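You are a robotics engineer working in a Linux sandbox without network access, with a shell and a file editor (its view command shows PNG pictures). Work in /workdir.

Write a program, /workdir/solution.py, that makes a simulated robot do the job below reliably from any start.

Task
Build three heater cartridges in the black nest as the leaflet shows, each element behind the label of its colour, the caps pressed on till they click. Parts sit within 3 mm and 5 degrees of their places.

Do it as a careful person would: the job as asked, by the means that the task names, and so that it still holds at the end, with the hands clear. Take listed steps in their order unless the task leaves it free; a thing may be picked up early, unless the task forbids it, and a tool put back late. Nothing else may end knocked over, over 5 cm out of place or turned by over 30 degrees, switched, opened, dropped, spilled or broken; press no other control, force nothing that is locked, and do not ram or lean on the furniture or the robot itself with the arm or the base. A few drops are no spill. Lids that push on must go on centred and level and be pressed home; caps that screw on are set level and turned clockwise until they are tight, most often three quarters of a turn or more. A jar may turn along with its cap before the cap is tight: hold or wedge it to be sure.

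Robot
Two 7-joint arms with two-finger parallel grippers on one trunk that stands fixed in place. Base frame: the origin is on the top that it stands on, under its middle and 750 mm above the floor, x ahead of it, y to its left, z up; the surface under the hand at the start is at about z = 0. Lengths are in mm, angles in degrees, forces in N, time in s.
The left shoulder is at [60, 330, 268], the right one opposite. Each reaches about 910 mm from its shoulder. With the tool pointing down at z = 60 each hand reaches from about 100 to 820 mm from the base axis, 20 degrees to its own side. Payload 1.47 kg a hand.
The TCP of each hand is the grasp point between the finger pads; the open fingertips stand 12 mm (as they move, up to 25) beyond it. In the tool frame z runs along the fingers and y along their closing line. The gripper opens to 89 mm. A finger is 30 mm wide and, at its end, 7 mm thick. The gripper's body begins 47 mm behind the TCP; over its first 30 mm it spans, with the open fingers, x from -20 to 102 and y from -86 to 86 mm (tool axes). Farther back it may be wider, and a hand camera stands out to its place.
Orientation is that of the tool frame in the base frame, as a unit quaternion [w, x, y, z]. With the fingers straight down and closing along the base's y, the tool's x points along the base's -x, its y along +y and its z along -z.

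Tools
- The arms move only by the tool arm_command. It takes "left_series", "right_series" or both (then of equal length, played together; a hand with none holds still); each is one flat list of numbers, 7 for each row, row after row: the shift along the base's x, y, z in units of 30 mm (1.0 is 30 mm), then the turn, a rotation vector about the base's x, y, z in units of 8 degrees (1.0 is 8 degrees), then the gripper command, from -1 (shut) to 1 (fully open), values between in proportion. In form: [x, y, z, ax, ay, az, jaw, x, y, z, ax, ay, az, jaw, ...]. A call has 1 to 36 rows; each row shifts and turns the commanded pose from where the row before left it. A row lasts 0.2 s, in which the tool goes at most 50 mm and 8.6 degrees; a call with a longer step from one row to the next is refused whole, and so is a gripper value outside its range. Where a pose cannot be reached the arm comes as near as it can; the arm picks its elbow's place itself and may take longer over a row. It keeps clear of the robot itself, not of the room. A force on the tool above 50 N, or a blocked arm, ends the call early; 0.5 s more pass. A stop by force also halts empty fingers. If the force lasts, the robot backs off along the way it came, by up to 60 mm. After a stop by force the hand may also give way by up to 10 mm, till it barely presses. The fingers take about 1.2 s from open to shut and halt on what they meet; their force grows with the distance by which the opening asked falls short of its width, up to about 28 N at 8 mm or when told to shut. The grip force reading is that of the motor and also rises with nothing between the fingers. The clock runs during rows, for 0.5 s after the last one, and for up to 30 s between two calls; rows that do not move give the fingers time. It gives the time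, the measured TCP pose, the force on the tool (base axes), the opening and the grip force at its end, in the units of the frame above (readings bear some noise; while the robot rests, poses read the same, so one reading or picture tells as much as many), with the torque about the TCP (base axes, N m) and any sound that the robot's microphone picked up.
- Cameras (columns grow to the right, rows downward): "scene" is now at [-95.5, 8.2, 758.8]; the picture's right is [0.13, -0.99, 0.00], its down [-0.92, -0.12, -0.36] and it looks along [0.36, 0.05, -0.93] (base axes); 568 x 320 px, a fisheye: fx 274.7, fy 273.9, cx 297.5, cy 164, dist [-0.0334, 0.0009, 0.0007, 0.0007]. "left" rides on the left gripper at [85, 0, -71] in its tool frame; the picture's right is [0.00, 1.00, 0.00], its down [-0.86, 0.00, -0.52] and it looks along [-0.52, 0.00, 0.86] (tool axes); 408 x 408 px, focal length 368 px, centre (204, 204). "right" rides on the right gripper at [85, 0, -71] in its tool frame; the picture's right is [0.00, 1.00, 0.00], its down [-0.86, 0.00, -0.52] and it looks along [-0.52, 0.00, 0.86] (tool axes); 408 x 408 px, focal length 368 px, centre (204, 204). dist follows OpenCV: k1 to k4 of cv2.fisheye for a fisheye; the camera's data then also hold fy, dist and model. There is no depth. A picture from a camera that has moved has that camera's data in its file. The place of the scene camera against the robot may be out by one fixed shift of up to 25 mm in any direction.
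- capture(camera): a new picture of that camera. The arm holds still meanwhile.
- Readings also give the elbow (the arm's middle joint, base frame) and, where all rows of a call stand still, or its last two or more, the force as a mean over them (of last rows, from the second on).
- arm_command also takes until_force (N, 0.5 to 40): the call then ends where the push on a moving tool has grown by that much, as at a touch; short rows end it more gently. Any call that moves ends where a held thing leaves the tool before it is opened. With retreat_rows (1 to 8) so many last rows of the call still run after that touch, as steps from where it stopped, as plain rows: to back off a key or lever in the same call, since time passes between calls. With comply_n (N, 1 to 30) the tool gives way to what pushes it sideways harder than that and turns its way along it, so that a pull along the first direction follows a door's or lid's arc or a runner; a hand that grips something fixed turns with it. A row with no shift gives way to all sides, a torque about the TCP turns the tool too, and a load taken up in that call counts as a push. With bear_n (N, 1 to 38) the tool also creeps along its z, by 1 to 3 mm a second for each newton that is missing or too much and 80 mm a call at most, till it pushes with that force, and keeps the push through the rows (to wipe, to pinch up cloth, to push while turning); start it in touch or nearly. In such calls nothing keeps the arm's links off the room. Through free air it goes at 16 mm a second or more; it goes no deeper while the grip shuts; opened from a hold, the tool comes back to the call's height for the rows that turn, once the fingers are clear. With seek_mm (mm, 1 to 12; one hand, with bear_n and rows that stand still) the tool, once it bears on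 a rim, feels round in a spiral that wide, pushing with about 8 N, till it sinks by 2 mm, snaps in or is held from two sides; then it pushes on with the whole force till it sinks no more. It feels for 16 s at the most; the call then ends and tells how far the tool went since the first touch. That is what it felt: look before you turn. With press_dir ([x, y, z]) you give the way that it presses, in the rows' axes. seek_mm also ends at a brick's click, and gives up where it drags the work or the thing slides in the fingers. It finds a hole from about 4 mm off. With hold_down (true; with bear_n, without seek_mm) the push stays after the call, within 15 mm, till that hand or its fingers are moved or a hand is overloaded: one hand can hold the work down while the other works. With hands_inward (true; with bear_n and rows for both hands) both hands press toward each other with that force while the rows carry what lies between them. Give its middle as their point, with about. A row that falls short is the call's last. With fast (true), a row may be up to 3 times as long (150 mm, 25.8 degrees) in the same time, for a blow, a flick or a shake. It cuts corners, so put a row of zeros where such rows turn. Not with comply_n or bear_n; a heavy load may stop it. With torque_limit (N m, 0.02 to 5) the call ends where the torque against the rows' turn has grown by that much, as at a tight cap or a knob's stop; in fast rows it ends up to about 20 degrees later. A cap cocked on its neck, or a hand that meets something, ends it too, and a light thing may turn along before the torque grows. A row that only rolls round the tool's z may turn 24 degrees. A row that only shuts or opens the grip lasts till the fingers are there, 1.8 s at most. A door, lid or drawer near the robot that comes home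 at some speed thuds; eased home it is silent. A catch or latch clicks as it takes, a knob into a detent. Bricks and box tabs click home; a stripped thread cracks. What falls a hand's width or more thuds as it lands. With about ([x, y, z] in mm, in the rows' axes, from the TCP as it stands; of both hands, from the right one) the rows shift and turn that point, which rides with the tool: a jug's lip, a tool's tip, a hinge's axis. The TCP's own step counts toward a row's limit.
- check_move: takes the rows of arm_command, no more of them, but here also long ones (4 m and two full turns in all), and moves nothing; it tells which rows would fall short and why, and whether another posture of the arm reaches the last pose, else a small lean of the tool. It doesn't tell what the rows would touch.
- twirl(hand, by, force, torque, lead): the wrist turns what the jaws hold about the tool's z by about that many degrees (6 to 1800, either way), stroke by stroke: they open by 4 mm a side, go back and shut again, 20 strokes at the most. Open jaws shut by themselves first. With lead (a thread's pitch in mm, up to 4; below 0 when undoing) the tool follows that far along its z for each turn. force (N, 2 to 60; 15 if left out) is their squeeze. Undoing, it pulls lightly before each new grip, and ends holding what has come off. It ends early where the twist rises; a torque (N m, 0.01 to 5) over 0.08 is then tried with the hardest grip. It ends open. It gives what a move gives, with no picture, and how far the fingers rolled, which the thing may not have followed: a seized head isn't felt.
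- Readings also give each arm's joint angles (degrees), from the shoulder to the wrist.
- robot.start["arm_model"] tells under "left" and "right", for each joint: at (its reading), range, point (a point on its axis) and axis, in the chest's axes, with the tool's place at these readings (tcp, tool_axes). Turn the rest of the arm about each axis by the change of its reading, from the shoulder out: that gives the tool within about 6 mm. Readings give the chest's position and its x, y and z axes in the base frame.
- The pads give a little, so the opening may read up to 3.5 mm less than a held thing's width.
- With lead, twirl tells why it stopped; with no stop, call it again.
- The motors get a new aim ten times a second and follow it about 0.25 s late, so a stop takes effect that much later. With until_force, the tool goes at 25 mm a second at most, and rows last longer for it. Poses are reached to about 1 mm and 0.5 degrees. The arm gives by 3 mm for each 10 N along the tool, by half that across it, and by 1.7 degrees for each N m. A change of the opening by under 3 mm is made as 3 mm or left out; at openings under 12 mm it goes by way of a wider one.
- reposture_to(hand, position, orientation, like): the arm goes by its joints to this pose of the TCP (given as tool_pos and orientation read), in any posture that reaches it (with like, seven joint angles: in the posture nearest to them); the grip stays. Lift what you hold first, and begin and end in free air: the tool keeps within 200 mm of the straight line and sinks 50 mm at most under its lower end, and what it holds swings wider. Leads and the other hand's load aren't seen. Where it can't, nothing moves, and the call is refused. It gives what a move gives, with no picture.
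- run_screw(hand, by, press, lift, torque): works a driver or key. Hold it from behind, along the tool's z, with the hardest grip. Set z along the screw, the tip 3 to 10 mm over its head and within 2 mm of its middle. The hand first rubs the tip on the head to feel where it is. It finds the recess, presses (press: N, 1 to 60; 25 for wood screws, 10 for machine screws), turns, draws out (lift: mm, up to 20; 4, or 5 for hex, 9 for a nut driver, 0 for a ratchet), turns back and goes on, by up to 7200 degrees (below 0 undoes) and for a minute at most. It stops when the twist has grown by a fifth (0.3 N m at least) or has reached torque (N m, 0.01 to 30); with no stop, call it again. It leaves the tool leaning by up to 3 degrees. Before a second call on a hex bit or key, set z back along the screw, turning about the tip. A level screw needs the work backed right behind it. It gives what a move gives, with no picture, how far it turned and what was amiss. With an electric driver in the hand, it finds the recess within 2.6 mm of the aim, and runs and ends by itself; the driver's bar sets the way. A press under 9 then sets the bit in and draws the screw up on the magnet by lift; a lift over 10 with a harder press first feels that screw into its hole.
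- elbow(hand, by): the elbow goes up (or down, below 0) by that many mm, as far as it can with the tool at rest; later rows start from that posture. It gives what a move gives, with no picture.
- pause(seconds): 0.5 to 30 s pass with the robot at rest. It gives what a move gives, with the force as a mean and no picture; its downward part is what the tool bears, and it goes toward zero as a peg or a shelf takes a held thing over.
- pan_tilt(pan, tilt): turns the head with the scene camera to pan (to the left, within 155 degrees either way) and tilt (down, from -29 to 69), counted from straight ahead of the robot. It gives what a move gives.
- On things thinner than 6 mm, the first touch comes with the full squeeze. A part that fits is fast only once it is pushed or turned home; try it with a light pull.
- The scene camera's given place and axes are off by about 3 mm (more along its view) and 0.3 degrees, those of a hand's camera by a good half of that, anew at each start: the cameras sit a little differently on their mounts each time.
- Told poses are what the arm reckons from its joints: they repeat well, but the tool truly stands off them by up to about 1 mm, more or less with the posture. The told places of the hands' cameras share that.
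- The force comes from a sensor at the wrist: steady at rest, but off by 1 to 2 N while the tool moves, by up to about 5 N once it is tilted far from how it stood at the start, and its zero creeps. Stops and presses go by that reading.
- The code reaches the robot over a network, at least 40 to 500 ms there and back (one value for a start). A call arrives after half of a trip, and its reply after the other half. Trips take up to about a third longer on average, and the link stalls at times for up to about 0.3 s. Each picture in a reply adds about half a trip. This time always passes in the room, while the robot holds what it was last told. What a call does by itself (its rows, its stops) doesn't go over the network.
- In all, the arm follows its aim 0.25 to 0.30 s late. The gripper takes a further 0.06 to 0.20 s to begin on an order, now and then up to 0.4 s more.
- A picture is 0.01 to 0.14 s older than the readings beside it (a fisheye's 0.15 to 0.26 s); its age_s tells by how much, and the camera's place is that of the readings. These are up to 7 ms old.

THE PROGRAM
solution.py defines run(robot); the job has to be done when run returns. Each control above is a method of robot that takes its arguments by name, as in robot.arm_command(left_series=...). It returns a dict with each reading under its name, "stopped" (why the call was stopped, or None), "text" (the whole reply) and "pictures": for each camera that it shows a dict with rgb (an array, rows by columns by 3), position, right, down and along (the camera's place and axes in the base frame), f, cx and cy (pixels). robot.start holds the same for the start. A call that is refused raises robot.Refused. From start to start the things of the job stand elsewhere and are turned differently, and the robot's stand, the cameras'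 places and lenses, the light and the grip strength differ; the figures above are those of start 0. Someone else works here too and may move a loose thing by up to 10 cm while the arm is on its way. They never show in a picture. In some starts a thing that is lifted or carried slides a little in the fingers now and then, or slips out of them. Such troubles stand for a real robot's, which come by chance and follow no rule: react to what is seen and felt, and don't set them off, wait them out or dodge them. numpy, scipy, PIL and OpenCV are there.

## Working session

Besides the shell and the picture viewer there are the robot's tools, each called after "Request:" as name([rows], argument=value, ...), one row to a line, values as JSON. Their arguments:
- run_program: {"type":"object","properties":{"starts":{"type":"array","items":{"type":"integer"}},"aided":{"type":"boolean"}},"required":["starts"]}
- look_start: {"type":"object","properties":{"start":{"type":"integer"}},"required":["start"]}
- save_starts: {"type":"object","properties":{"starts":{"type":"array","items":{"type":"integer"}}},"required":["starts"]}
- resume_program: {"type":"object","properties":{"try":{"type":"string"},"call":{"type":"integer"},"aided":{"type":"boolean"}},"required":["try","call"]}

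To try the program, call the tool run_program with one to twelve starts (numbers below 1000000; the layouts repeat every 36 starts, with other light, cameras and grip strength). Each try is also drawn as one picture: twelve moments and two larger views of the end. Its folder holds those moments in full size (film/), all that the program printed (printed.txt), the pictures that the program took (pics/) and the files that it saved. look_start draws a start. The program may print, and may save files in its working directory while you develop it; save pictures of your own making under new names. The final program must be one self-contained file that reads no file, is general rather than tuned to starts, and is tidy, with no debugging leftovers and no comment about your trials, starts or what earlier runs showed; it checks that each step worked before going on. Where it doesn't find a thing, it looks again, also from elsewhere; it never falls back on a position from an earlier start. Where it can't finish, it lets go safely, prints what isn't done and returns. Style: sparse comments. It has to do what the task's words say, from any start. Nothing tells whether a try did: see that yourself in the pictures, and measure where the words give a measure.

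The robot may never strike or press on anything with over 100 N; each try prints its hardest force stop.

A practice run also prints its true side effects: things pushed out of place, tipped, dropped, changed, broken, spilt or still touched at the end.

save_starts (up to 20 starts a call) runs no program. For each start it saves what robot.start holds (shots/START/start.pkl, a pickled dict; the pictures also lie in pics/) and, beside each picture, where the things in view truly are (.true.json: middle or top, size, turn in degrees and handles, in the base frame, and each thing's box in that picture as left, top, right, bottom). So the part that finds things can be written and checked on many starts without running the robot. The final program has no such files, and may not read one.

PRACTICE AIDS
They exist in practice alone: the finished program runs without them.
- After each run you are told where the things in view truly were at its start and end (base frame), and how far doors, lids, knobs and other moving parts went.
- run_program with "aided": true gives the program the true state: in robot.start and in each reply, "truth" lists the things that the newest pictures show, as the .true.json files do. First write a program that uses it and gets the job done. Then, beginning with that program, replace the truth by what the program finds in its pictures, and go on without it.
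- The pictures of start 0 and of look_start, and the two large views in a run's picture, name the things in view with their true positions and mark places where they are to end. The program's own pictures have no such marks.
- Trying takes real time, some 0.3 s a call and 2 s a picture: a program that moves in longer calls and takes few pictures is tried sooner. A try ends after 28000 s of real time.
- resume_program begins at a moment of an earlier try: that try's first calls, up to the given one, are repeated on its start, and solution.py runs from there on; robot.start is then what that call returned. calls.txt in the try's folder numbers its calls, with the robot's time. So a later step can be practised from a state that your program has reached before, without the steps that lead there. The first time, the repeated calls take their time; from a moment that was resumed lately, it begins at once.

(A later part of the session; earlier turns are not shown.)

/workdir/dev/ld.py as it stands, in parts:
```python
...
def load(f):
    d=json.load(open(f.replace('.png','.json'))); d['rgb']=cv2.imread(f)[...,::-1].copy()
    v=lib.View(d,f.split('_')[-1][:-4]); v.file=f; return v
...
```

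```bash
cd /workdir && cat src/20_nest.py src/30_parts.py
```

```text
# ---------------------------------------------------------------- the nest

NEST_TOP, PITCH, SOCKET_R = 25.0, 61.8, 16.45
NEST_FRONT, NEST_BACK, NEST_HALF = -39.7, 27.6, 94.4
LABEL_X, LABEL_HALF = -29.9, (7.15, 23.1)


@dataclass
class Nest:
    centre: np.ndarray
    yaw: float
    colours: tuple

    def point(self, x, y, z=0.0):
        """Nest coordinates (from the middle socket's rim; labels at -x) to the base frame."""
        x, y, z = (np.asarray(v, float)[..., None] for v in (x, y, z))
        return self.centre + x * heading(self.yaw) + y * heading(self.yaw + 90) + z * UP

    def socket(self, i):
        return self.point(0, (i - 1) * PITCH)


def nest_likeness(view, nest):
    def share(mask, x, y, z=0.0):
        pixels = view.project(nest.point(*np.meshgrid(x, y), z))
        return float(np.mean(view.sample(pixels, mask.astype(np.float32)) * view.shows(pixels)))

    t = view.tints
    labels = [share(t[c], LABEL_X + np.arange(-5, 6, 2.5), (i - 1) * PITCH + np.arange(-20, 21, 4))
              for i, c in enumerate(nest.colours)]
    along = np.arange(-85, 86, 10)
    body = share(~t["table"] & (t["light"] < 130), np.arange(-15, 24, 6), along)
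    around = share(t["table"], [-70, 60], along, -NEST_TOP)
    return min(np.mean(labels) / 0.7, 1) * body * min(around / 0.7, 1)


def find_nest(views):
    """Looks for three coloured labels in a row on a dark block."""
    best, best_score = None, 0.5
    for view in views:
        spots = []
        for colour in COLOURS:
            mask = cv2.morphologyEx(view.tints[colour].astype(np.uint8), cv2.MORPH_CLOSE, np.ones((3, 3)))
            _, _, stats, centres = cv2.connectedComponentsWithStats(mask)
            places = view.on_plane(centres[1:], NEST_TOP)
            spots.append([(colour, p) for p, area in zip(places, stats[1:, 4])
                          if 80 < area / view.scale(p) ** 2 < 1200 and norm(p) < 700])
        for trio in itertools.product(*spots):
            for a, b, c in itertools.permutations(trio):
                if abs(norm(c[1] - a[1]) - 2 * PITCH) > 16 or norm((a[1] + c[1]) / 2 - b[1]) > 12:
                    continue
                yaw = bearing(c[1] - a[1]) - 90
                nest = Nest((a[1] + b[1] + c[1]) / 3 - LABEL_X * heading(yaw), yaw, (a[0], b[0], c[0]))
                score = nest_likeness(view, nest) * (0.8 if view.camera == "scene" else 1)
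                if score > best_score:
                    best, best_score = nest, score
    return best


def nest_outline():
    parts = [rectangle(NEST_FRONT, NEST_BACK, -NEST_HALF, NEST_HALF, 0.0, 5.0)]
    for y in (-PITCH, 0.0, PITCH):
        parts.append(ring(SOCKET_R, 0.0, 36, (0.0, y)))
        parts.append(rectangle(LABEL_X - LABEL_HALF[0], LABEL_X + LABEL_HALF[0],
                               y - LABEL_HALF[1], y + LABEL_HALF[1], 0.5, 3.0))
    return Outline.join(parts)


def calibrate(views, nest):
    """Finds a hand camera's mounting error and the nest from pictures at several wrist angles."""
    outline = nest_outline()
    axes = turn([0, 0, nest.yaw])
    spread = np.array([3, 3, 3, 0.3, 0.3, 0.3, 20, 20, 0.02, 0.02, 3])

    def model(x):
        r = turn(x[8:11]) @ axes
        points = nest.centre + [x[6], x[7], 0] + outline.points @ r.T
        return [(view.correct(x[:6]), points, outline.runs @ r.T, 0.0) for view in views]

    seen = [view.project(points + best_shift(view, points, runs, shift_grid(16, 1)))[::9]
            for view, points, runs, _ in model(np.zeros(11))]

    def misses(x):
        return np.concatenate([0.1 * (m[0].project(m[1][::9]) - s).ravel() for m, s in zip(model(x), seen)] + [x / spread])

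    x, share = fit_edges(model, least_squares(misses, np.zeros(11)).x, spread, (5, 4, 3, 2, 1.5))
    return x[:6], Nest(nest.centre + [x[6], x[7], 0], nest.yaw + x[10], nest.colours), share


# ---------------------------------------------------------------- the parts

@dataclass(frozen=True)
class Shape:
    solids: tuple     # convex pieces, each a tuple of (radius, height) circles
    marks: tuple      # (radius, height) circles that show on the top face
    radius: float
    height: float
    grip_width: float


def chamfered(radius, low, high, edge):
    return (radius - edge, low), (radius, low + edge), (radius, high - edge), (radius - edge, high)


ELEMENT = Shape((chamfered(12.0, 0, 4, 0.7), chamfered(4.0, 4, 66, 0.9)), (), 12.0, 66.0, 8.0)
SHAPES = {
    "barrel": Shape((chamfered(16.0, 0, 52, 0.8),), ((13.4, 51.6),), 16.0, 52.0, 32.0),
    "wick": Shape((chamfered(12.4, 0, 40, 0.8),), ((4.5, 39.2),), 12.4, 40.0, 24.8),
    "seal": Shape((chamfered(12.4, 0, 8, 0.6),), ((4.4, 7.3),), 12.4, 8.0, 24.8),
    "cap": Shape((chamfered(19.4, 0, 16, 0.1),), ((4.6, 16.0), (19.3, 16.0)), 19.4, 16.0, 38.8),
    "red": ELEMENT, "yellow": ELEMENT, "blue": ELEMENT}


@dataclass(eq=False)
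class Part:
    kind: str
    foot: np.ndarray
    axis: np.ndarray
    score: float = 0.0

    @property
    def shape(self):
        return SHAPES[self.kind]

    def point(self, height):
        return self.foot + height * self.axis

    @property
    def middle(self):
        return self.point(self.shape.height / 2)

    @property
    def top(self):
        return self.point(self.shape.height)

    @property
    def stance(self):
        return "upright" if self.axis[2] > 0.7 else "inverted" if self.axis[2] < -0.7 else "lying"

    @property
    def axes(self):
        x = unit(np.cross(self.axis, [0, 1, 0] if abs(self.axis[1]) < 0.9 else [1, 0, 0]))
        return np.column_stack([x, np.cross(self.axis, x), self.axis])

    def moved(self, shift, rotvec=(0, 0, 0)):
        axis = turn(rotvec) @ self.axis
        return replace(self, foot=self.middle + shift - axis * self.shape.height / 2, axis=axis)

    def hulls(self, view, count=48):
        """For each convex piece, the corners of its silhouette: in the part's axes, and as pixels."""
        result = []
        for solid in self.shape.solids:
            local = np.concatenate([ring(r, z, count).points for r, z in solid])
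            pixels = view.project(self.foot + local @ self.axes.T)
            order = cv2.convexHull(pixels.astype(np.float32), returnPoints=False).ravel()
            result.append((local[order], pixels[order].astype(np.float32)))
        return result

    def outline(self, view, lowest=-1.0):
        hulls, parts = self.hulls(view), []
        for k, (local, pixels) in enumerate(hulls):
            ends = np.roll(local, -1, 0)
            length = np.linalg.norm(np.roll(pixels, -1, 0) - pixels, axis=1)
            way = np.concatenate([[0], np.cumsum(length)])
            s = np.linspace(0, way[-1], int(np.clip(way[-1] / 2.5, 24, 140)), endpoint=False)
            i = np.searchsorted(way, s, side="right") - 1
            points = local[i] + (ends - local)[i] * ((s - way[i]) / length[i])[:, None]
            at = view.project(self.foot + points @ self.axes.T)
            keep = points[:, 2] > lowest
            for _, other in hulls[:k] + hulls[k + 1:]:
                keep &= np.array([cv2.pointPolygonTest(other, (float(u), float(v)), True) < -1.5 for u, v in at])
            parts.append(Outline(points, unit(ends - local)[i], np.ones(len(i))).only(keep))
        if unit(view.place - self.top) @ self.axis > 0.25:
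            parts += [ring(r, z, int(np.clip(2 * r * view.scale(self.top), 12, 60))) for r, z in self.shape.marks]
        return Outline.join(parts)

    def silhouette(self, view, corner, size):
        mask = np.zeros(size, np.uint8)
        for _, pixels in self.hulls(view, 16):
            cv2.fillConvexPoly(mask, np.round((pixels - corner) * 16).astype(np.int32), 1, shift=4)
        return mask > 0


def resting(kind, stance, middle, yaw=0.0):
    """A part at rest on the table, its middle over the given point."""
    shape = SHAPES[kind]
    if stance == "lying":
        axis = unit(heading(yaw) - UP * (shape.radius - shape.grip_width / 2) / (shape.height - 4))
        z = shape.radius + axis[2] * (shape.height / 2 - 4)
    else:
        axis, z = (UP if stance == "upright" else -UP), shape.height / 2
    return Part(kind, at_height(middle, z) - axis * shape.height / 2, axis)


def refine(view, part, shifts, turns=(), search=0.0, lowest=-1.0, reaches=(3.5, 2.5, 1.5)):
    """Lays a part's outline on the picture's edges.

    shifts and turns list the directions in which it is free, each scaled by how far it may be off.
    """
    if search:
        outline = part.outline(view, lowest)
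        grid = shift_grid(search, max(0.7, 1.1 / view.scale(part.top)), unit(shifts[0]), unit(shifts[1]))
        part = part.moved(best_shift(view, part.foot + outline.points @ part.axes.T, outline.runs @ part.axes.T, grid))
    outline = part.outline(view, lowest)
    points, runs = part.foot + outline.points @ part.axes.T - part.middle, outline.runs @ part.axes.T
    free = np.zeros((len(shifts) + len(turns), 6))
    free[:len(shifts), :3] = np.reshape(shifts, (-1, 3))
    free[len(shifts):, 3:] = np.reshape(turns, (-1, 3))

    def model(x):
        change = x[1:] @ free
        r = turn(change[3:])
        return [(view, part.middle + change[:3] + points @ r.T, runs @ r.T, 0.15 * x[0] * outline.swell)]

    x, share = fit_edges(model, np.zeros(1 + len(free)), np.full(1 + len(free), 3.0), reaches)
    change = x[1:] @ free
    return replace(part.moved(change[:3], change[3:]), score=share)


LEVEL = ((3.0, 0.0, 0.0), (0.0, 3.0, 0.0))


def colour_match(view, part, inside):
    """How well the pixels of a blob suit a kind of part (0 to 1)."""
    t = view.tints
    shares = {c: float(np.mean(t[c][inside])) for c in COLOURS}
    if part.kind in COLOURS:
        return min(shares[part.kind] / 0.3, 1.0)
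    if max(shares.values()) > 0.15:
        return 0.0
    light = t["light"][inside]
    lit = (light > np.percentile(light, 35)) & (light <= max(np.percentile(light, 50), 235))
    cream = float(np.median((t["gb"] - t["gr"])[inside][lit])) if lit.any() else 0.0
    bright = np.percentile(light, 85) / np.median(t["light"][t["table"]])
    warm = float(np.clip((cream - 0.04) / 0.1, 0, 1))
    match = 0.6 + 0.4 * (warm if part.kind == "wick" else 1 - warm)
    if part.kind == "cap":
        return match * float(np.interp(bright, [0.6, 0.9, 2.4, 3.2], [0.3, 1, 1, 0.7]))
    return match * float(np.interp(bright, [1.0, 1.7], [0.3, 1]))


def read_blob(view, inside, toppled):
    """The part that best explains a blob, given as arrays of rows and columns."""
    pixels = np.column_stack(inside[::-1]).astype(float)
    corner = pixels.min(0) - 25
    size = tuple((pixels.max(0) - corner + 26).astype(int)[::-1])
    blob = np.zeros(size, bool)
    blob[tuple((pixels - corner).astype(int).T[::-1])] = True

    def overlap(part):
        mask = part.silhouette(view, corner, size)
        return np.sum(mask & blob) / np.sum(mask | blob)

    def centred(part):
        for _ in range(2):
            rows, columns = np.nonzero(part.silhouette(view, corner, size))
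            if len(rows):
                here, there = view.on_plane([corner + [columns.mean(), rows.mean()], pixels.mean(0)], part.middle[2])
                part = part.moved(there - here)
        return part

    guesses = []
    for kind, shape in SHAPES.items():
        spot = view.on_plane(pixels.mean(0), shape.height / 3)
        match = colour_match(view, resting(kind, "upright", spot), inside)
        if match < 0.35:
            continue
        stances = [("upright", 0.0, 1.0)]
        if toppled:
            stances += [("lying", yaw, 0.93) for yaw in range(0, 360, 15)]
            stances += [("inverted", 0.0, 0.93)] if kind in ("barrel", "cap") else []
        parts = [(centred(resting(kind, stance, spot, yaw)), prior) for stance, yaw, prior in stances]
        guesses += sorted(((overlap(p), match * prior, p) for p, prior in parts), key=lambda g: -g[0])[:3]
    best = None
    for fit, match, part in sorted(guesses, key=lambda g: -g[0] * g[1])[:4]:
        if fit > 0.45:
            part = refine(view, part, LEVEL, [8 * UP] if part.stance == "lying" else [])
            part.score = match * overlap(part) * (0.35 + 0.65 * part.score)
            best = part if best is None or part.score > best.score else best
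    return best


def on_table(p):
    return -200 < p[0] < 720 and abs(p[1]) < 600


def detect(view, toppled=False):
    """The loose parts that stand out against the table in one picture."""
    labels, _ = ndimage.label(ndimage.binary_opening(~view.tints["table"], np.ones((2, 2))), np.ones((3, 3)))
    found = []
    for k, box in enumerate(ndimage.find_objects(labels)):
        rows, columns = np.nonzero(ndimage.binary_fill_holes(labels[box] == k + 1))
        inside = (rows + box[0].start, columns + box[1].start)
        pixels = np.column_stack(inside[::-1])
        spot = view.on_plane(pixels.mean(0), 15.0)
        area = len(pixels) / view.scale(spot) ** 2
        if len(pixels) > 20 and 200 < area < 4500 and on_table(spot) and view.shows(pixels).all():
            part = read_blob(view, inside, toppled)
            if part is not None and part.score > 0.35:
                found.append(part)
    return found
```

```bash
cd /workdir && cat src/40_arm.py dev/c1.py dev/kin.py dev/ld.py
```

```text
# ---------------------------------------------------------------- arms

FULL_OPENING = 89.0
ROW_MM, ROW_DEG, ROLL_DEG = 48.0, 8.3, 20.0
CAMERA_AT = np.array([85.0, 0.0, -71.0])
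HOME_JOINTS = [0, -27, 0, 126, 0, 81, 0]


def tip_depth(opening):
    """How far the fingertips stand beyond the TCP; they move on a linkage."""
    return math.sqrt(55.0 ** 2 - ((opening - 17.0) / 2) ** 2) - 29.8


def tool_axes(yaw, lean=0.0):
    """Fingers down, camera on the side that yaw points to; lean tips the wrist to that side."""
    x, y = heading(yaw), heading(yaw - 90)
    return turn(-lean * y) @ np.column_stack([x, y, -UP])


@dataclass
class Pose:
    at: np.ndarray
    yaw: float
    lean: float = 0.0

    @property
    def axes(self):
        return tool_axes(self.yaw, self.lean)

    def moved(self, shift):
        return replace(self, at=self.at + shift)


class Arm:
    """Keeps the commanded pose of one hand and turns paths into rows."""

    def __init__(self, robot, name):
        self.robot, self.name, self.reading = robot, name, robot.start
        model = robot.start["arm_model"][name]
        self.shoulder = np.array(model["point"][0]) + robot.start["chest position"]
        self.side = float(np.sign(self.shoulder[1]))
        self.at, self.axes = self.measured()
        self.opening = self.read("opening")
        first = View(robot.start["pictures"][name], name)
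        self.camera_at = (first.told_place - self.at) @ self.axes
        self.camera_axes = first.told_axes @ self.axes
        self.mount = np.zeros(6)
        self.held = None

    def read(self, what):
        return self.reading[f"{self.name}_{what}"]

    def measured(self):
        w, x, y, z = self.read("orientation")
        return np.array(self.read("tool_pos"), float), Rotation.from_quat([x, y, z, w]).as_matrix()

    @property
    def pose(self):
        yaw = bearing(self.axes[:, 1]) + 90
        return Pose(self.at.copy(), yaw, math.degrees(math.atan2(-self.axes[:, 2] @ heading(yaw), -self.axes[2, 2])))

    def polar(self, pose):
        """Radius and bearing from the shoulder, height, yaw against that bearing, lean."""
        d = pose.at - self.shoulder
        return np.array([norm(d[:2]), bearing(d), pose.at[2], wrap(pose.yaw - bearing(d)), pose.lean])

    def from_polar(self, v):
        return Pose(at_height(self.shoulder + v[0] * heading(v[1]), v[2]), v[1] + v[3], v[4])

    def sweep(self, stops):
        """Poses, a row apart, that lead through the stops in arcs round the shoulder."""
        path = []
        for a, b in zip(stops, stops[1:]):
            d = b - a
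            way = norm([d[0], math.radians(d[1]) * max(a[0], b[0]), d[2]])
            degrees = math.hypot(d[1] + d[3], d[4])
            n = math.ceil(max(way / ROW_MM, degrees / (ROLL_DEG if way < 0.01 and abs(d[4]) < 0.01 else ROW_DEG)))
            path += [self.from_polar(a + d * (i + 1) / n) for i in range(n)]
        return path

    def rows(self, path, step=None):
        rows, at, axes = [], self.at, self.axes
        jaw = 2 * min(self.opening, FULL_OPENING) / FULL_OPENING - 1
        for pose in path:
            shift, rotvec = pose.at - at, turn_between(axes, pose.axes)
            rolls = norm(shift) < 0.01 and norm(np.cross(rotvec, axes[:, 2])) < 0.01
            n = max(1, math.ceil(max(norm(shift) / (step or ROW_MM + 1), norm(rotvec) / (23 if rolls else 8.5))))
            rows += [[*(shift / n / 30), *(rotvec / n / 8), jaw]] * n
            at, axes = pose.at, pose.axes
        return rows

    def series(self, rows):
        return {f"{self.name}_series": [float(v) for row in rows for v in row]}

    def update(self, reading, rows):
        """Returns whether the rows ran to their end."""
        self.reading = reading
        for row in rows:
            self.at = self.at + 30 * np.array(row[:3])
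            self.axes = turn(8 * np.array(row[3:6])) @ self.axes
        at, axes = self.measured()
        arrived = not reading["stopped"] and norm(at - self.at) < 4 and norm(turn_between(axes, self.axes)) < 2
        if not arrived:
            self.at, self.axes = at, axes
        return arrived

    def follow(self, path, opening=None, step=None, rest=0, **options):
        if opening is not None:
            self.opening = opening
        rows = self.rows(list(path) + [path[-1]] * rest, step)
        for i in range(0, len(rows), 36):
            chunk = rows[i:i + 36]
            if not self.update(self.robot.arm_command(**self.series(chunk), **options), chunk):
                return False
        return True

    def look(self):
        data = self.robot.capture(camera=self.name)["pictures"][self.name]
        view = View(data, self.name).correct(self.mount)
        view.tool_axes = view.told_axes.T @ self.camera_axes
        view.tool_at = view.told_place - view.tool_axes @ self.camera_at
        view.opening = self.read("opening")
        return view

    def unwind(self):
        """The yaw against the bearing, on the branch that the last joint is on."""
        v = self.polar(self.pose)
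        wanted = self.side * self.read("joint angles")[6]
        v[3] = wanted + wrap(v[3] - wanted)
        return v

    def straighten(self):
        """Brings the elbow back over the line from the shoulder to the hand."""
        x, y, z, w = Rotation.from_matrix(self.axes).as_quat()
        v = self.polar(self.pose)
        like = [-self.side * v[1], *HOME_JOINTS[1:6], self.side * v[3]]
        reading = self.robot.reposture_to(hand=self.name, position=self.at.tolist(),
                                          orientation=[w, x, y, z], like=[float(q) for q in like])
        self.update(reading, [])


def together(robot, arms, paths):
    """Moves both arms at once."""
    rows = [arm.rows(path) for arm, path in zip(arms, paths)]
    count = max(map(len, rows)) + 1
    rows = [r + [[0] * 6 + r[-1][6:]] * (count - len(r)) for r in rows]
    for i in range(0, count, 36):
        chunks = [r[i:i + 36] for r in rows]
        reading = robot.arm_command(**arms[0].series(chunks[0]), **arms[1].series(chunks[1]))
        if not all([arm.update(reading, chunk) for arm, chunk in zip(arms, chunks)]):
            return False
    return True


import time,json
def run(robot):
    t0=time.time()
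    arms=[Arm(robot,h) for h in HANDS]
    def st(tag):
        print(tag,'t',arms[0].reading['t'],arms[1].reading['t'],'real %.0f'%(time.time()-t0),[a.read('joint angles') for a in arms],[np.round(a.measured()[0]-a.at,1).tolist() for a in arms])
    paths=[]
    for a in arms:
        v=a.unwind(); up=v.copy(); up[2]=max(v[2],330); up[0]=min(v[0],max(340,v[0]-40))
        mid=np.array([290,-14*a.side,330,np.clip(v[3],-135,135),0])
        paths.append(a.sweep([v,up,mid]))
    print(together(robot,arms,paths)); st('hub')
    for a in arms: a.straighten()
    st('straight')
    views=[]
    sg=[np.sign(a.polar(a.pose)[3]) for a in arms]
    for rel in (135,67.5,0,-67.5,-135):
        print(together(robot,arms,[a.sweep([a.polar(a.pose),np.array([290,-14*a.side,330,rel*s+1e-3,0])]) for a,s in zip(arms,sg)]));st(rel)
        views+=[a.look() for a in arms]
    robot.pan_tilt(pan=0,tilt=69)
    views.append(View(robot.capture(camera='scene')['pictures']['scene'],'scene'))
    nest=find_nest(views); print(nest)
    park=[np.array([290,25,330,0,0]),np.array([290,-8,330,0,0])]
    a=arms[1]; a.follow(a.sweep([a.polar(a.pose),park[1]]))
    for a,pk in zip(arms,park):
        v0=a.polar(a.pose); v=a.polar(Pose(at_height(nest.centre,250),0)); s=np.sign(v0[3]+.1); v[3]=120*s
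        a.follow(a.sweep([v0,v]),rest=1); st('over'); a.look()
        for rel in (120,0,-120):
            v0=a.polar(a.pose); v[2]=135; v[3]=rel*s
            a.follow(a.sweep([v0,v]),rest=1); st(rel); a.look()
        v[2]=230
        a.follow(a.sweep([a.polar(a.pose),v,pk])); st('park')
    r=robot.capture(camera='scene')
class Kin:
    def __init__(s,m,chest=(0,0,268.)):
        s.at=np.array(m['at']); s.pt=np.array(m['point'])+chest; s.ax=np.array(m['axis'],float); s.ax/=np.linalg.norm(s.ax,axis=1)[:,None]
        s.tcp=np.array(m['tcp'])+chest; s.R=np.array(m['tool_axes']).T; s.rng=np.array(m['range'])
    def fk(s,q):
        R=np.eye(3);t=np.zeros(3);P=[];A=[]
        for p,a,d in zip(s.pt,s.ax,np.radians(q-s.at)):
            P.append(R@p+t);A.append(R@a)
            M=cv2.Rodrigues(a*d)[0]; t=t+R@(p-M@p); R=R@M
        return R@s.tcp+t,R@s.R,np.array(P),np.array(A)
    def ik(s,p,R,q,free=(0,1,2,3,4,5,6)):
        q=np.array(q,float); free=list(free)
        for i in range(60):
            c,C,P,A=s.fk(q); e=np.r_[p-c,200*cv2.Rodrigues(R@C.T)[0].ravel()]
            if np.linalg.norm(e)<.5: break
            J=np.vstack([np.cross(A,c-P).T,200*A.T])[:,free]
            d=J.T@np.linalg.solve(J@J.T+25*np.eye(6),e); d*=min(1,.3/abs(d).max()); q[free]+=np.degrees(d)
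        return q,np.linalg.norm(e)
SH={'left':np.array([60,330.]),'right':np.array([60,-330.])}
def wrap(a): return (a+180)%360-180
def RR(phi): return Rz(phi-180)@DOWN
import sys,json,glob,cv2,numpy as np
sys.path.insert(0,'/workdir')
np.set_printoptions(suppress=True,linewidth=200,precision=2)
import lib
def load(f):
    d=json.load(open(f.replace('.png','.json'))); d['rgb']=cv2.imread(f)[...,::-1].copy()
    v=lib.View(d,f.split('_')[-1][:-4]); v.file=f; return v
def draw(v,pts_list,s=2,crop=None):
    im=cv2.resize(v.rgb[...,::-1].astype(np.uint8),None,fx=s,fy=s,interpolation=cv2.INTER_CUBIC)
    for P,c in zip(pts_list,[(0,255,0),(255,0,255),(0,255,255),(255,255,0)]*20):
        for u in v.project(P): 
            x,y=((u+.5)*s-.5).round().astype(int)
            if 0<=x<im.shape[1]-1 and 0<=y<im.shape[0]-1: im[y:y+2,x:x+2]=c
    if crop is not None:
        c,h=crop; x,y=(np.clip(v.project(c),h,v.size-h)*s).astype(int); im=im[y-h*s:y+h*s,x-h*s:x+h*s]
    return im
def sheet(ims,cols,f='/workdir/v/a.png'):
    h=max(i.shape[0] for i in ims);w=max(i.shape[1] for i in ims); rows=(len(ims)+cols-1)//cols
    o=np.zeros((rows*h,cols*w,3),np.uint8)
    for k,i in enumerate(ims): r,c=divmod(k,cols);o[r*h:r*h+i.shape[0],c*w:c*w+i.shape[1]]=i
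    cv2.imwrite(f,o)
KN={'cartridge barrel':'barrel','wick tube':'wick','silicone seal':'seal','end cap':'cap','red heater element':'red','yellow heater element':'yellow','blue heater element':'blue'}
def truth(s):
    T={}
    for c in ['scene','left','right']:
        for t in json.load(open(f'/workdir/shots/{s%36}/pics/000_{c}.true.json'))['things']:
            if t['name'] in KN: T[(KN[t['name']],tuple(t['centre']))]=1
    return [(k,np.array(c)) for k,c in T]
```

View /workdir/start0/pics/000_scene.png

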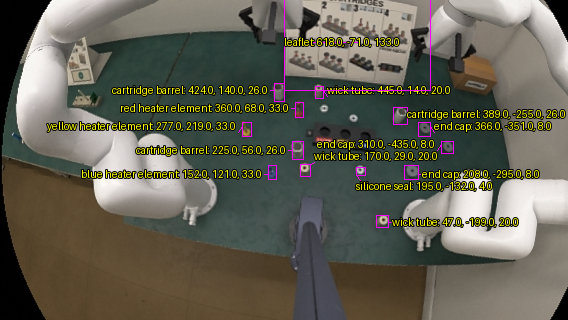

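```bash
cd /workdir && ls runs/009_start11 runs/009_start11/pics | head -80; cat shots/0/pics/000_scene.true.json | head -c 3500; python3 -c "
import pickle
d=pickle.load(open('shots/0/start.pkl','rb'))
print(d.keys()); print(d['arm_model'])
"
```

```text
runs/009_start11:
calls.txt
film
film.png
pics
printed.txt
solution.py

runs/009_start11/pics:
000_left.json
000_left.png
000_right.json
000_right.png
000_scene.json
000_scene.png
006_left.json
006_left.png
007_right.json
007_right.png
009_left.json
009_left.png
010_right.json
010_right.png
013_left.json
013_left.png
014_right.json
014_right.png
016_left.json
016_left.png
017_right.json
017_right.png
019_left.json
019_left.png
020_right.json
020_right.png
023_scene.json
023_scene.png
027_left.json
027_left.png
029_left.json
029_left.png
031_left.json
031_left.png
034_left.json
034_left.png
039_right.json
039_right.png
041_right.json
041_right.png
043_right.json
043_right.png
046_right.json
046_right.png
048_scene.json
048_scene.png
{"time_s": 0.0, "things": [{"name": "cartridge barrel", "centre": [225.0, 56.0, 26.0], "size": [32.0, 32.0, 52.0], "yaw": -167.0, "tilt": 0, "foot_top_z": [0.0, 52.0], "box": [292, 141, 303, 159]}, {"name": "red heater element", "centre": [360.0, 68.0, 33.0], "size": [24.0, 24.0, 66.0], "yaw": -92.0, "tilt": 0, "foot_top_z": [0.0, 66.0], "box": [295, 102, 303, 117]}, {"name": "wick tube", "centre": [170.0, 29.0, 20.0], "size": [25.0, 25.0, 40.0], "yaw": 40.0, "tilt": 0, "foot_top_z": [0.0, 40.0], "box": [300, 164, 310, 176]}, {"name": "silicone seal", "centre": [195.0, -132.0, 4.0], "size": [25.0, 25.0, 8.0], "yaw": 59.0, "tilt": 0, "foot_top_z": [0.0, 8.0], "box": [356, 167, 365, 175]}, {"name": "cartridge barrel", "centre": [424.0, 140.0, 26.0], "size": [32.0, 32.0, 52.0], "yaw": 142.0, "tilt":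 0, "foot_top_z": [0.0, 52.0], "box": [274, 83, 284, 101]}, {"name": "yellow heater element", "centre": [277.0, 219.0, 33.0], "size": [24.0, 24.0, 66.0], "yaw": -115.0, "tilt": 0, "foot_top_z": [0.0, 66.0], "box": [242, 122, 251, 136]}, {"name": "wick tube", "centre": [445.0, 14.0, 20.0], "size": [25.0, 25.0, 40.0], "yaw": -176.0, "tilt": 0, "foot_top_z": [0.0, 40.0], "box": [315, 86, 323, 98]}, {"name": "silicone seal", "centre": [390.0, -11.0, 4.0], "size": [25.0, 25.0, 8.0], "yaw": 133.0, "tilt": 0, "foot_top_z": [0.0, 8.0]}, {"name": "cartridge barrel", "centre": [389.0, -255.0, 26.0], "size": [32.0, 32.0, 52.0], "yaw": -82.0, "tilt": 0, "foot_top_z": [0.0, 52.0], "box": [393, 107, 407, 124]}, {"name": "blue heater element", "centre": [152.0, 121.0, 33.0], "size": [24.0, 24.0, 66.0], "yaw": 10.0, "tilt": 0, "foot_top_z": [0.0, 66.0], "box": [268, 165, 276, 179]}, {"name": "wick tube", "centre": [47.0, -199.0, 20.0], "size": [25.0, 25.0, 40.0], "yaw": 178.0, "tilt": 0, "foot_top_z": [0.0, 40.0], "box": [376, 215, 388, 227]}, {"name": "silicone seal", "centre": [367.0, -106.0, 4.0], "size": [25.0, 25.0, 8.0], "yaw": -11.0, "tilt": 0, "foot_top_z": [0.0, 8.0]}, {"name": "end cap", "centre": [208.0, -295.0, 8.0], "size": [39.0, 39.0, 16.0], "yaw": -76.0, "tilt": 0, "foot_top_z": [0.0, 16.0], "box": [404, 165, 418, 179]}, {"name": "end cap", "centre": [310.0, -435.0, 8.0], "size": [39.0, 39.0, 16.0], "yaw": -69.0, "tilt": 0, "foot_top_z": [0.0, 16.0], "box": [441, 141, 453, 153]}, {"name": "end cap", "centre": [366.0, -351.0, 8.0], "size": [39.0, 39.0, 16.0], "yaw": -162.0, "tilt": 0, "foot_top_z": [0.0, 16.0], "box": [418, 122, 430, 136]}, {"name": "leaflet", "centre": [618.0, -71.0, 133.0], "size": [420.0, 193.0, 265.0], "yaw": -87.0, "tilt": 0, "foot_top_z": [0.0, 265.0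], "box": [284, -9, 430, 90]}]}dict_keys(['stopped', 'text', 't', 'left_tool_pos', 'left_orientation', 'left_force', 'left_moment', 'left_opening', 'left_grip_force', 'left_joint angles', 'left_elbow', 'right_tool_pos', 'right_orientation', 'right_force', 'right_moment', 'right_opening', 'right_grip_force', 'right_joint angles', 'right_elbow', 'chest position', 'chest axes', 'head pan, tilt', 'pictures', 'arm_model'])
{'left': {'at': [60.87, -20.6, -22.03, 121.53, -7.76, 77.85, -138.28], 'range': [[-175.0, 175.0], [-116.0, 118.0], [-175.0, 175.0], [-3.0, 181.0], [-175.0, 175.0], [-95.0, 178.0], [-175.0, 175.0]], 'point': [[60.0, 330.0, 0.0], [60.0, 330.0, 0.0], [9.8, 420.1, 274.3], [49.2, 389.9, 291.4], [317.9, 163.8, 294.0], [317.9, 163.8, 294.0], [374.5, 113.3, 197.0]], 'axis': [[0.0, 0.0, -1.0], [0.8735, 0.4868, 0.0], [0.1713, -0.3074, -0.936], [0.6388, 0.758, -0.132], [-0.7289, 0.6512, 0.2115], [0.6662, 0.7458, 0.0], [0.0008, -0.0008, 1.0]], 'slides': [False, False, False, False, False, False, False], 'tcp': [374.4, 113.4, 47.2], 'tool_axes': [[-1.0, 0.0011, 0.0008], [0.0011, 1.0, 0.0008], [-0.0008, 0.0008, -1.0]]}, 'right': {'at': [73.22, -44.19, -42.51, 128.82, -28.28, 86.95, -138.84], 'range': [[-175.0, 175.0], [-116.0, 118.0], [-175.0, 175.0], [-3.0, 181.0], [-175.0, 175.0], [-95.0, 178.0], [-175.0, 175.0]], 'point': [[60.0, -330.0, 0.0], [60.0, -330.0, 0.0], [1.0, -525.5, 210.1], [43.0, -509.2, 237.1], [326.3, -308.2, 288.5], [326.3, -308.2, 288.5], [383.7, -257.8, 191.9]], 'axis': [[0.0, 0.0, 1.0], [-0.9574, 0.2887, 0.0], [-0.2012, -0.6674, 0.717], [-0.5659, 0.6767, 0.471], [0.7491, 0.6606, -0.0491], [-0.6615, 0.7499, -0.0025], [0.0047, 0.0008, -1.0]], 'slides': [False, False, False, False, False, False, False], 'tcp': [384.4, -257.7, 42.1], 'tool_axes': [[-1.0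, -0.0044, -0.0047], [-0.0044, 1.0, 0.0008], [0.0047, 0.0008, -1.0]]}}
```

```bash
cd /workdir && for r in 006_start0 007_start0 008_start16; do echo == $r; head -c 5000 runs/$r/printed.txt | cut -c1-330; done
```

```text
== 006_start0
move left [350 330 100] err [-0.3  0.2  0. ] [ 0.    0.11 -0.11] F [0.3, -0.1, 0.0] open 88.7 None t 2.4 pics []
zero [350.1 329.9 100.4] [ 0.    0.11 -0.11] [0.3, 0.0, -0.2] 88.7 0.1 None 3.2
zero [350.  329.9 100.4] [ 0.    0.11 -0.11] [0.2, -0.1, 0.2] 88.7 0.1 None 4.1
zero [350.  329.9 100.4] [ 0.    0.11 -0.11] [0.1, -0.4, 0.2] 88.7 0.0 None 5.0
pause [350.  329.9 100.4] [ 0.    0.11 -0.11] [0.0, -0.2, 0.1] 88.7 0.1 None 6.5
move left [350 330 100] err [ 0.1 -0.3 -0.7] [ 0.    0.11 -0.11] F [0.2, 0.1, 0.0] open 88.7 None t 7.4 pics []
move left [350 330 100] err [-0.2  1.   0.5] [ 0.    0.11 -0.11] F [0.1, 0.0, -0.2] open 88.7 None t 8.3 pics []
move left [350 330 100] err [ 0.2 -0.3 -0.6] [ 0.11 -0.46  0.46] F [0.3, -0.1, 0.0] open 88.7 None t 9.1 pics []
move left [350 330 100] err [ 0.2 -0.2  0.3] [ 0.    0.11 -0.11] F [0.1, -0.2, 0.0] open 88.7 None t 10.0 pics []
+.3x [350.2 329.8 100.2] [ 0.    0.11 -0.11] [0.2, -0.3, -0.1] 88.7 0.1 None 10.8
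+.3x [351.3 329.8 100.4] [ 0.    0.   -0.11] [-0.1, -0.2, 0.1] 88.7 0.0 None 11.7
+.3x [351.2 329.8 100.3] [ 0.    0.11 -0.11] [0.0, -0.5, 0.1] 88.7 0.0 None 12.5
+.3x [351.2 329.8 100.3] [ 0.    0.11 -0.11] [0.3, -0.2, 0.1] 88.7 0.0 None 13.4
-10z [350.8 329.8  90.2] [ 0.    0.11 -0.11] [0.1, -0.3, 0.1] 88.7 0.1 None 14.2
-10z [351.5 329.7  80.9] [ 0.    0.11 -0.11] [0.1, -0.3, 0.3] 88.7 0.0 None 15.1
-10z [351.2 330.   69.9] [ 0.    0.11 -0.11] [0.1, -0.2, 0.0] 88.7 0.1 None 16.0
-10z [351.3 329.8  60.4] [ 0.    0.11 -0.11] [0.0, -0.5, 0.0] 88.7 0.0 None 16.8
+10z slow [351.  329.9  70. ] [ 0.    0.   -0.11] [0.2, -0.2, 0.0] 88.7 0.1 None 18.3
+10z slow [351.8 330.1  80.1] [ 0.    0.   -0.11] [0.2, -0.4, -0.2] 88.7 0.1 None 19.7
+10z slow [351.3 330.1  89.9] [ 0.    0.   -0.11] [0.3, -0.3, -0.3] 88.7 0.1 None 21.2
move left [350 330  35] err [ 0.2 -0.6 -0.2] [ 0.    0.11 -0.11] F [-0.3, -0.3, 0.1] open 88.7 None t 23.0 pics []
touch 89 [350.5 329.3  12.2] [0.   0.11 0.  ] [-0.2, -0.3, 1.5] 88.7 0.5 stopped in row 14 (left hand): the force on the tool changed by as much as was asked; the commanded pose now lies on the row's line, as far along as the tool got 26.4
t: 26.4
left_tool_pos: [350.5, 329.3, 12.2]
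left_orientation: [-0.001, 0.0, 1.0, 0.0]
left_force: [-0.2, -0.3, 1.5]
left_moment: [0.12, -0.02, 0.0]
left_opening: 88.7
left_grip_force: 0.5
left_joint angles: [56.5, -4.7, -59.9, 165.1, -13.5, 17.8, -170.5]
left_elbow: [99.2, 353.0, 562.0]
right_tool_pos: [384.4, -257.7, 309.9]
right_orientation: [0.003, -0.002, 1.0, 0.0]
right_force: [0.2, 0.0, -0.2]
right_moment: [0.01, 0.02, 0.0]
right_opening: 88.7
right_grip_force: 0.0
right_joint angles: [73.2, -44.2, -42.5, 128.8, -28.3, 87.0, -138.8]
right_elbow: [43.0, -509.2, 505.0]
left joints allow a turn about the tool's z of: [40.0, -350.0]
chest position: [0.1, 0.1, 268.0]
chest axes: [[1.0, 0.0, 0.0], [0.0, 1.0, 0.0], [0.0, 0.0, 1.0]]
head pan, tilt: [7.2, 68.8]
stopped in row 14 (left hand): the force on the tool changed by as much as was asked; the commanded pose now lies on the row's line, as far along as the tool got
move left [350 330 100] err [-0.7  1.   0.1] [ 0.   -0.11 -0.11] F [0.2, -0.1, 0.3] open 88.7 None t 27.7 pics []
move left [350 330  35] err [ 0.4 -0.4  0.1] [ 0.    0.   -0.11] F [-0.2, -0.1, 0.3] open 60.0 None t 29.7 pics []
touch 60 [350.1 329.7  21.1] [0.   0.11 0.  ] [0.0, 0.5, 1.5] 60.0 0.1 stopped in row 9 (left hand): the force on the tool changed by as much as was asked; the commanded pose now lies on the row's line, as far along as the tool got 32.0
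move left [350 330  35] err [ 0.2 -0.7 -0.4] [ 0.    0.11 -0.11] F [0.0, 0.0, 0.0] open 44.7 None t 33.7 pics []
touch 45 [350.4 329.1  23.5] [ 0.    0.11 -0.11] [0.7, -0.4, 0.9] 44.7 0.1 stopped in row 8 (left hand): the force on the tool changed by as much as was asked; the commanded pose now lies on the row's line, as far along as the tool got 35.8
move left [350 330 100] err [-0.4  0.4 -0.3] [-0.11 -0.23  0.34] F [0.3, 0.2, -0.2] open 44.7 None t 36.9 pics []
move left [350 330  35] err [ 0.   0.2 -0.3] [-0.11  0.23  0.  ] F [0.2, -0.2, 0.5] open 38.9 None t 38.9 pics []
touch 39 [350.4 330.1  24.2] [0.   0.23 0.  ] [-0.2, -0.3, 1.2] 38.9 0.1 stopped in row 7 (left hand): the force on the tool changed by as much as was asked; the commanded pose now lies on the row's line, as far along as the tool got 40.9
move left [350 330  35] err [ 0.   0.1 -0.3] [0.   0.23 0.  ] F [0.1, -0.1, 0.1] open 31.9 None t 42.6 pics []
touch 32 [349.5 329.9  24.8] [0.   0.23 0.  ] [-0.2, 0.0, 1.4] 31.9 0.0 stopped in row 7 (left hand): the force on the tool changed by as much as was asked; the commanded pose now lies on the row's line, as far along as the tool got 44.7
move left [350 330  35] err [ 0.2  0.1 -0.2] [ 0.11 -0.34  0.  ] F [0.4, -0.4, 0.1] open 24.9 None t 46.3 pics []
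touch 25 [350.  330.1  25.3] [ 0.11 -0.34  0.  ] [-0.1, -0.1, 0.7] 24.9 0.0 stopped in row 7 (left hand): the force on the tool changed by as much as was asked; the com
== 007_start0
move left [330 330 330] err [-0.3  0.6  0.3] [-0.29 -0.14  0.01] F [0.4, 0.1, 0.3] open 88.7 None t 1.9 pics []
move left [400 330 330] err [-13.3  -0.7   0. ] [ 0.24 -0.08  9.72] F [-0.3, -0.2, 0.2] open 88.7 None t 4.1 pics []
move left [400 330 330] err [-13.3  -0.7  -0.1] [ 0.13 -0.26 99.98] F [0.2, -0.1, 0.1] open 88.7 None t 4.9 pics []
[140.6, -103.1, -21.6, 115.4, -63.1, 156.4, -175.3] [301.0, 502.9, 248.9]
move right [ 400 -330  330] err [-1.5  9.3 -3.3] [  0.08  -0.08 -11.45] F [0.2, -0.4, -0.4] open 88.7 None t 8.1 pics []
move right [ 400 -330  330] err [-1.7  9.1 -3. ] [   0.13    0.   -101.61] F [-0.1, -0.3, -0.3] open 88.7 None t 9.0 pics []
[141.7, -103.3, -22.4, 114.6, -66.2, 155.9, -175.5] [305.1, -497.9, 248.1]
(47, -199) l r529 th-91 1238A 12389T 123489T 123489T 1234589T 123456789T 123456789T 123456789T 123456789T 123456789T 123456789A
(47, -199) r r132 th96 12345689T 123456789T 123456789T 123456789T 123456789A 123456789A 123459A 12349T 123489T 1239T 12389T
(-73, -289) l r633 th-102 123789X 123789T 1236789T 12346789A 12345789X 123456789X 123456789X 123456789T 123456789T 123456789T 123456789X
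(-73, -289) r r139 th163 123456789T 123456789X 123456789X 123456789X 123459A 12349A 1239A 1239X 12389X 1239X 1289T
(-22, 150) l r198 th-114 123A 123A 123A 1234A 12345A 123456A 123456789A 123456789A 123456789A 123456789A 123456A
(-22, 150) r r487 th100 123456789A 123456789A 123456789A 123456789A 123456789A 1234567A 12345A 1234A 123A 123A 123A
(12, -160) l r492 th-96 123A 123A 1234A 1234A 12345A 12345678A 123456789A 123456789A 123456789A 123456789A 123456789A
(12, -160) r r177 th106 123456A 123456789A 123456789A 123456789A 123456789A 123456A 12345A 1234A 123A 123A 123A
(31, -215) l r546 th-93 12389T 12389X 123489X 1234789X 12345789T 123456789X 123456789T 123456789X 123456789X 123456789X 123456789T
(31, -215) r r119 th104 12345689T 123456789X 123456789X 123456789T 123456789T 12345689T 1234589T 123489X 12389X 123789T 12389T
(58, -223) l r553 th-90 12389T 12389X 123489X 1234789X 1234589T 123456789X 123456789T 123456789X 123456789X 123456789X 123456789T
(58, -223) r r107 th91 12345689X 123456789X 123456789X 123456789X 123456789T 123456789T 1234589T 123489X 1234789X 123789X 12389T
(84, 210) l r122 th-79 12389T 12389T 123489T 1234589T 1234569A 123456789A 123456789A 123456789T 123456789T 123456789T 12345689T
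(84, 210) r r541 th87 123456789A 123456789T 123456789X 123456789T 123456789A 123456789T 1234589T 123489T 123489X 12389T 123A
(159, 270) l r116 th-31 123489T 1234789X 1234589X 123456789X 123456789T 123456789T 123456789T 123456789X 123456789X 123456789X 12345689T
(159, 270) r r608 th81 123456789T 123456789T 123456789T 123456789X 123456789X 123456789X 123456789T 123456789X 123489T 12389X 12389X
(193, 376) l r141 th19 1234589T 1234569T 123456789T 123456789T 123456789A 123456789A 123456789A 123456789T 123456789T 123456789T 12345689T
(193, 376) r r718 th79 123456789X 123456789T 123456789T 123456789T 123456789T 123456789X 123456789X 123456789T 12346789X 1236789X 1236789T
(173, -344) l r683 th-80 12389X 12389X 12346789X 123456789X 123456789X 123456789X 123456789X 123456789T 123456789T 123456789X 123456789X
(173, -344) r r114 th-7 12345689T 123456789X 123456789X 123456789X 123456789T 123456789T 123456789T 123456789X 123456789X 123456789X 1234589T
(67, -83) l r413 th-89 1239T 123A 1234A 12349T 123459T 1234567A 123456789A 123456789A 123456789A 123456789T 123456789T
(67, -83) r r247 th88 123456A 123456789A 123456789A 123456789T 123456789T 1234567A 123459T 12349T 1234A 1239T 1239T
(72, 37) l r293 th-88 1239X 1239X 123489T 123489T 123459X 12345679X 123456789X 123456789X 123456789A 123456789A 1234569T
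(72, 37) r r367 th88 12345679X 123456789X 123456789A 123456789A 123456789A 12345679X 123459X 12349X 1234A 12389T 123A
(99, 62) l r271 th-82 123T 123A 1234A 123459T 123456A 12345678A 123456789T 123456789A 123456789A 123456789A 123456A
(99, 62) r r394 th84 12345679A 123456789A 123456789A 123456789A 123456789A 12345678A 1234569T 12345A 1234A 1239T 123A
(114, -202) l r535 th-84 123A 12389T 12349T 1234589T 12345689T 123456789T 123456789A 123456789T 123456789T 123456789A 123456789A
(114, -202) r r139 th67 12345689T 123456789A 123456789T 123456789T 123456789A 123456789A 12345679A 123459A 123489T 12349T 1239T
(597, -215) r r549 th12 123456789A 123456789A 123456789A 123456789A 123456789A 123456789A 123456789A 123456789A 123456A 12345A 1234A
(290, -100) l r488 th-62 123A 1234A 1234A 12345A 1234567A 123456789A 123456789A 123456789A 123456789A 123456789A 1234567A
(290, -100) r r325 th45 123456A 123456789A 123456789A 123456789A 123456789A 123456789A 123456789A 123456A 12345A 1234A 123A
real 409.66649293899536
== 008_start16
[-0.6, -27.0, 0.3, 125.9, 0.3, 81.1, -0.4] [-26.1, 329.0, 553.0] 4.0
[0.4, -27.1, -0.4, 125.9, -0.2, 81.1, 0.3] [-26.9, -331.0, 553.1] 7.5
move left [300 130 200] err [-0.9 -0.9 -0.6] [0.19 0.17 0.02] F [-0.3, -0.2, -0.1] open 88.8 None t 11.3 pics []
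[6.3, -34.4, 30.5, 148.5, 18.7, 63.4, 53.6]
move left [250 100 200] err [0.3 0.6 0.2] [-0.24  0.03  0.13] F [-0.5, -1.4, -0.1] open 88.8 None t 12.7 pics []
[10.1, -24.6, 22.0, 143.8, 30.0, 77.0, 42.6]
move left [200   0 120] err [0.8 1.2 0.1] [-0.05 -0.29 -0.22] F [-0.3, -1.5, -0.6] open 88.8 None t 15.2 pics []
[19.0, -1.5, 36.4, 137.4, 24.2, 60.9, 40.0]
move left [200   0 220] err [-0.2 -0.9  0.4] [-0.11  0.34  0.11] F [-0.3, -0.3, -0.2] open 88.8 None t 17.7 pics []
[22.8, -27.5, 39.4, 138.3, 19.2, 65.0, 50.5]
move left [400 330 330] err [0.1 0.2 0.1] [ 0.23 -0.11  0.11] F [-0.1, -0.5, -0.1] open 88.8 None t 20.8 pics []
[6.4, -27.2, -4.9, 125.9, -2.4, 81.1, 2.5]
(47, -199) l r529 th-91 45o106T 45o155T 45o137T 45o88T 45o128T 45o85T 45o97T
(47, -199) r r132 th96 5j92A 45b43T 5j81A 5j81A 5j81A 45b28T 5j81T
(-73, -289) l r633 th-102 345o29T 345o24T 45o261T 345o9X 45o277T 45o254T 45o254T
(-73, -289) r r139 th163 5b109T 45b44X 5b112A 5b111A 5b111T 45b37X 5b107T
(-22, 150) l r198 th-114 ok ok ok ok ok ok ok
(-22, 150) r r487 th100 45o63A 45o129A 45o68A 45o130A 45o172A 45o101A 45o136A
(159, 270) l r116 th-31 45b14X 45b43X 45b9X 45b12T 45b12X 45b37X 45b5X
(159, 270) r r608 th81 45o5T 45o18T 45o24X 45o34X 45o41T 45o74T 45o37X
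(193, 376) l r141 th19 5j71A 45b11T 5j71A 5j71A 5j71A 45b11T 5j82A
(193, 376) r r718 th79 45o256X 45o256A 345o4A 345o4X 345o4X 345o4X 345o4X
(72, 37) l r293 th-88 5b79X 45b13T 5b24T 5b88X 5b79X ok ok
(72, 37) r r367 th88 5b79X ok ok 5b78X 5b79X ok 5b55T
(114, -202) l r535 th-84 45o40T 45o97T 45o76T 45o42T 45o57T 45o42T 45o45T
(114, -202) r r139 th67 5j87A 45b13T 5j72A 5j72A 5j72A 45b17T 5j72A
real 139.0806541442871
```

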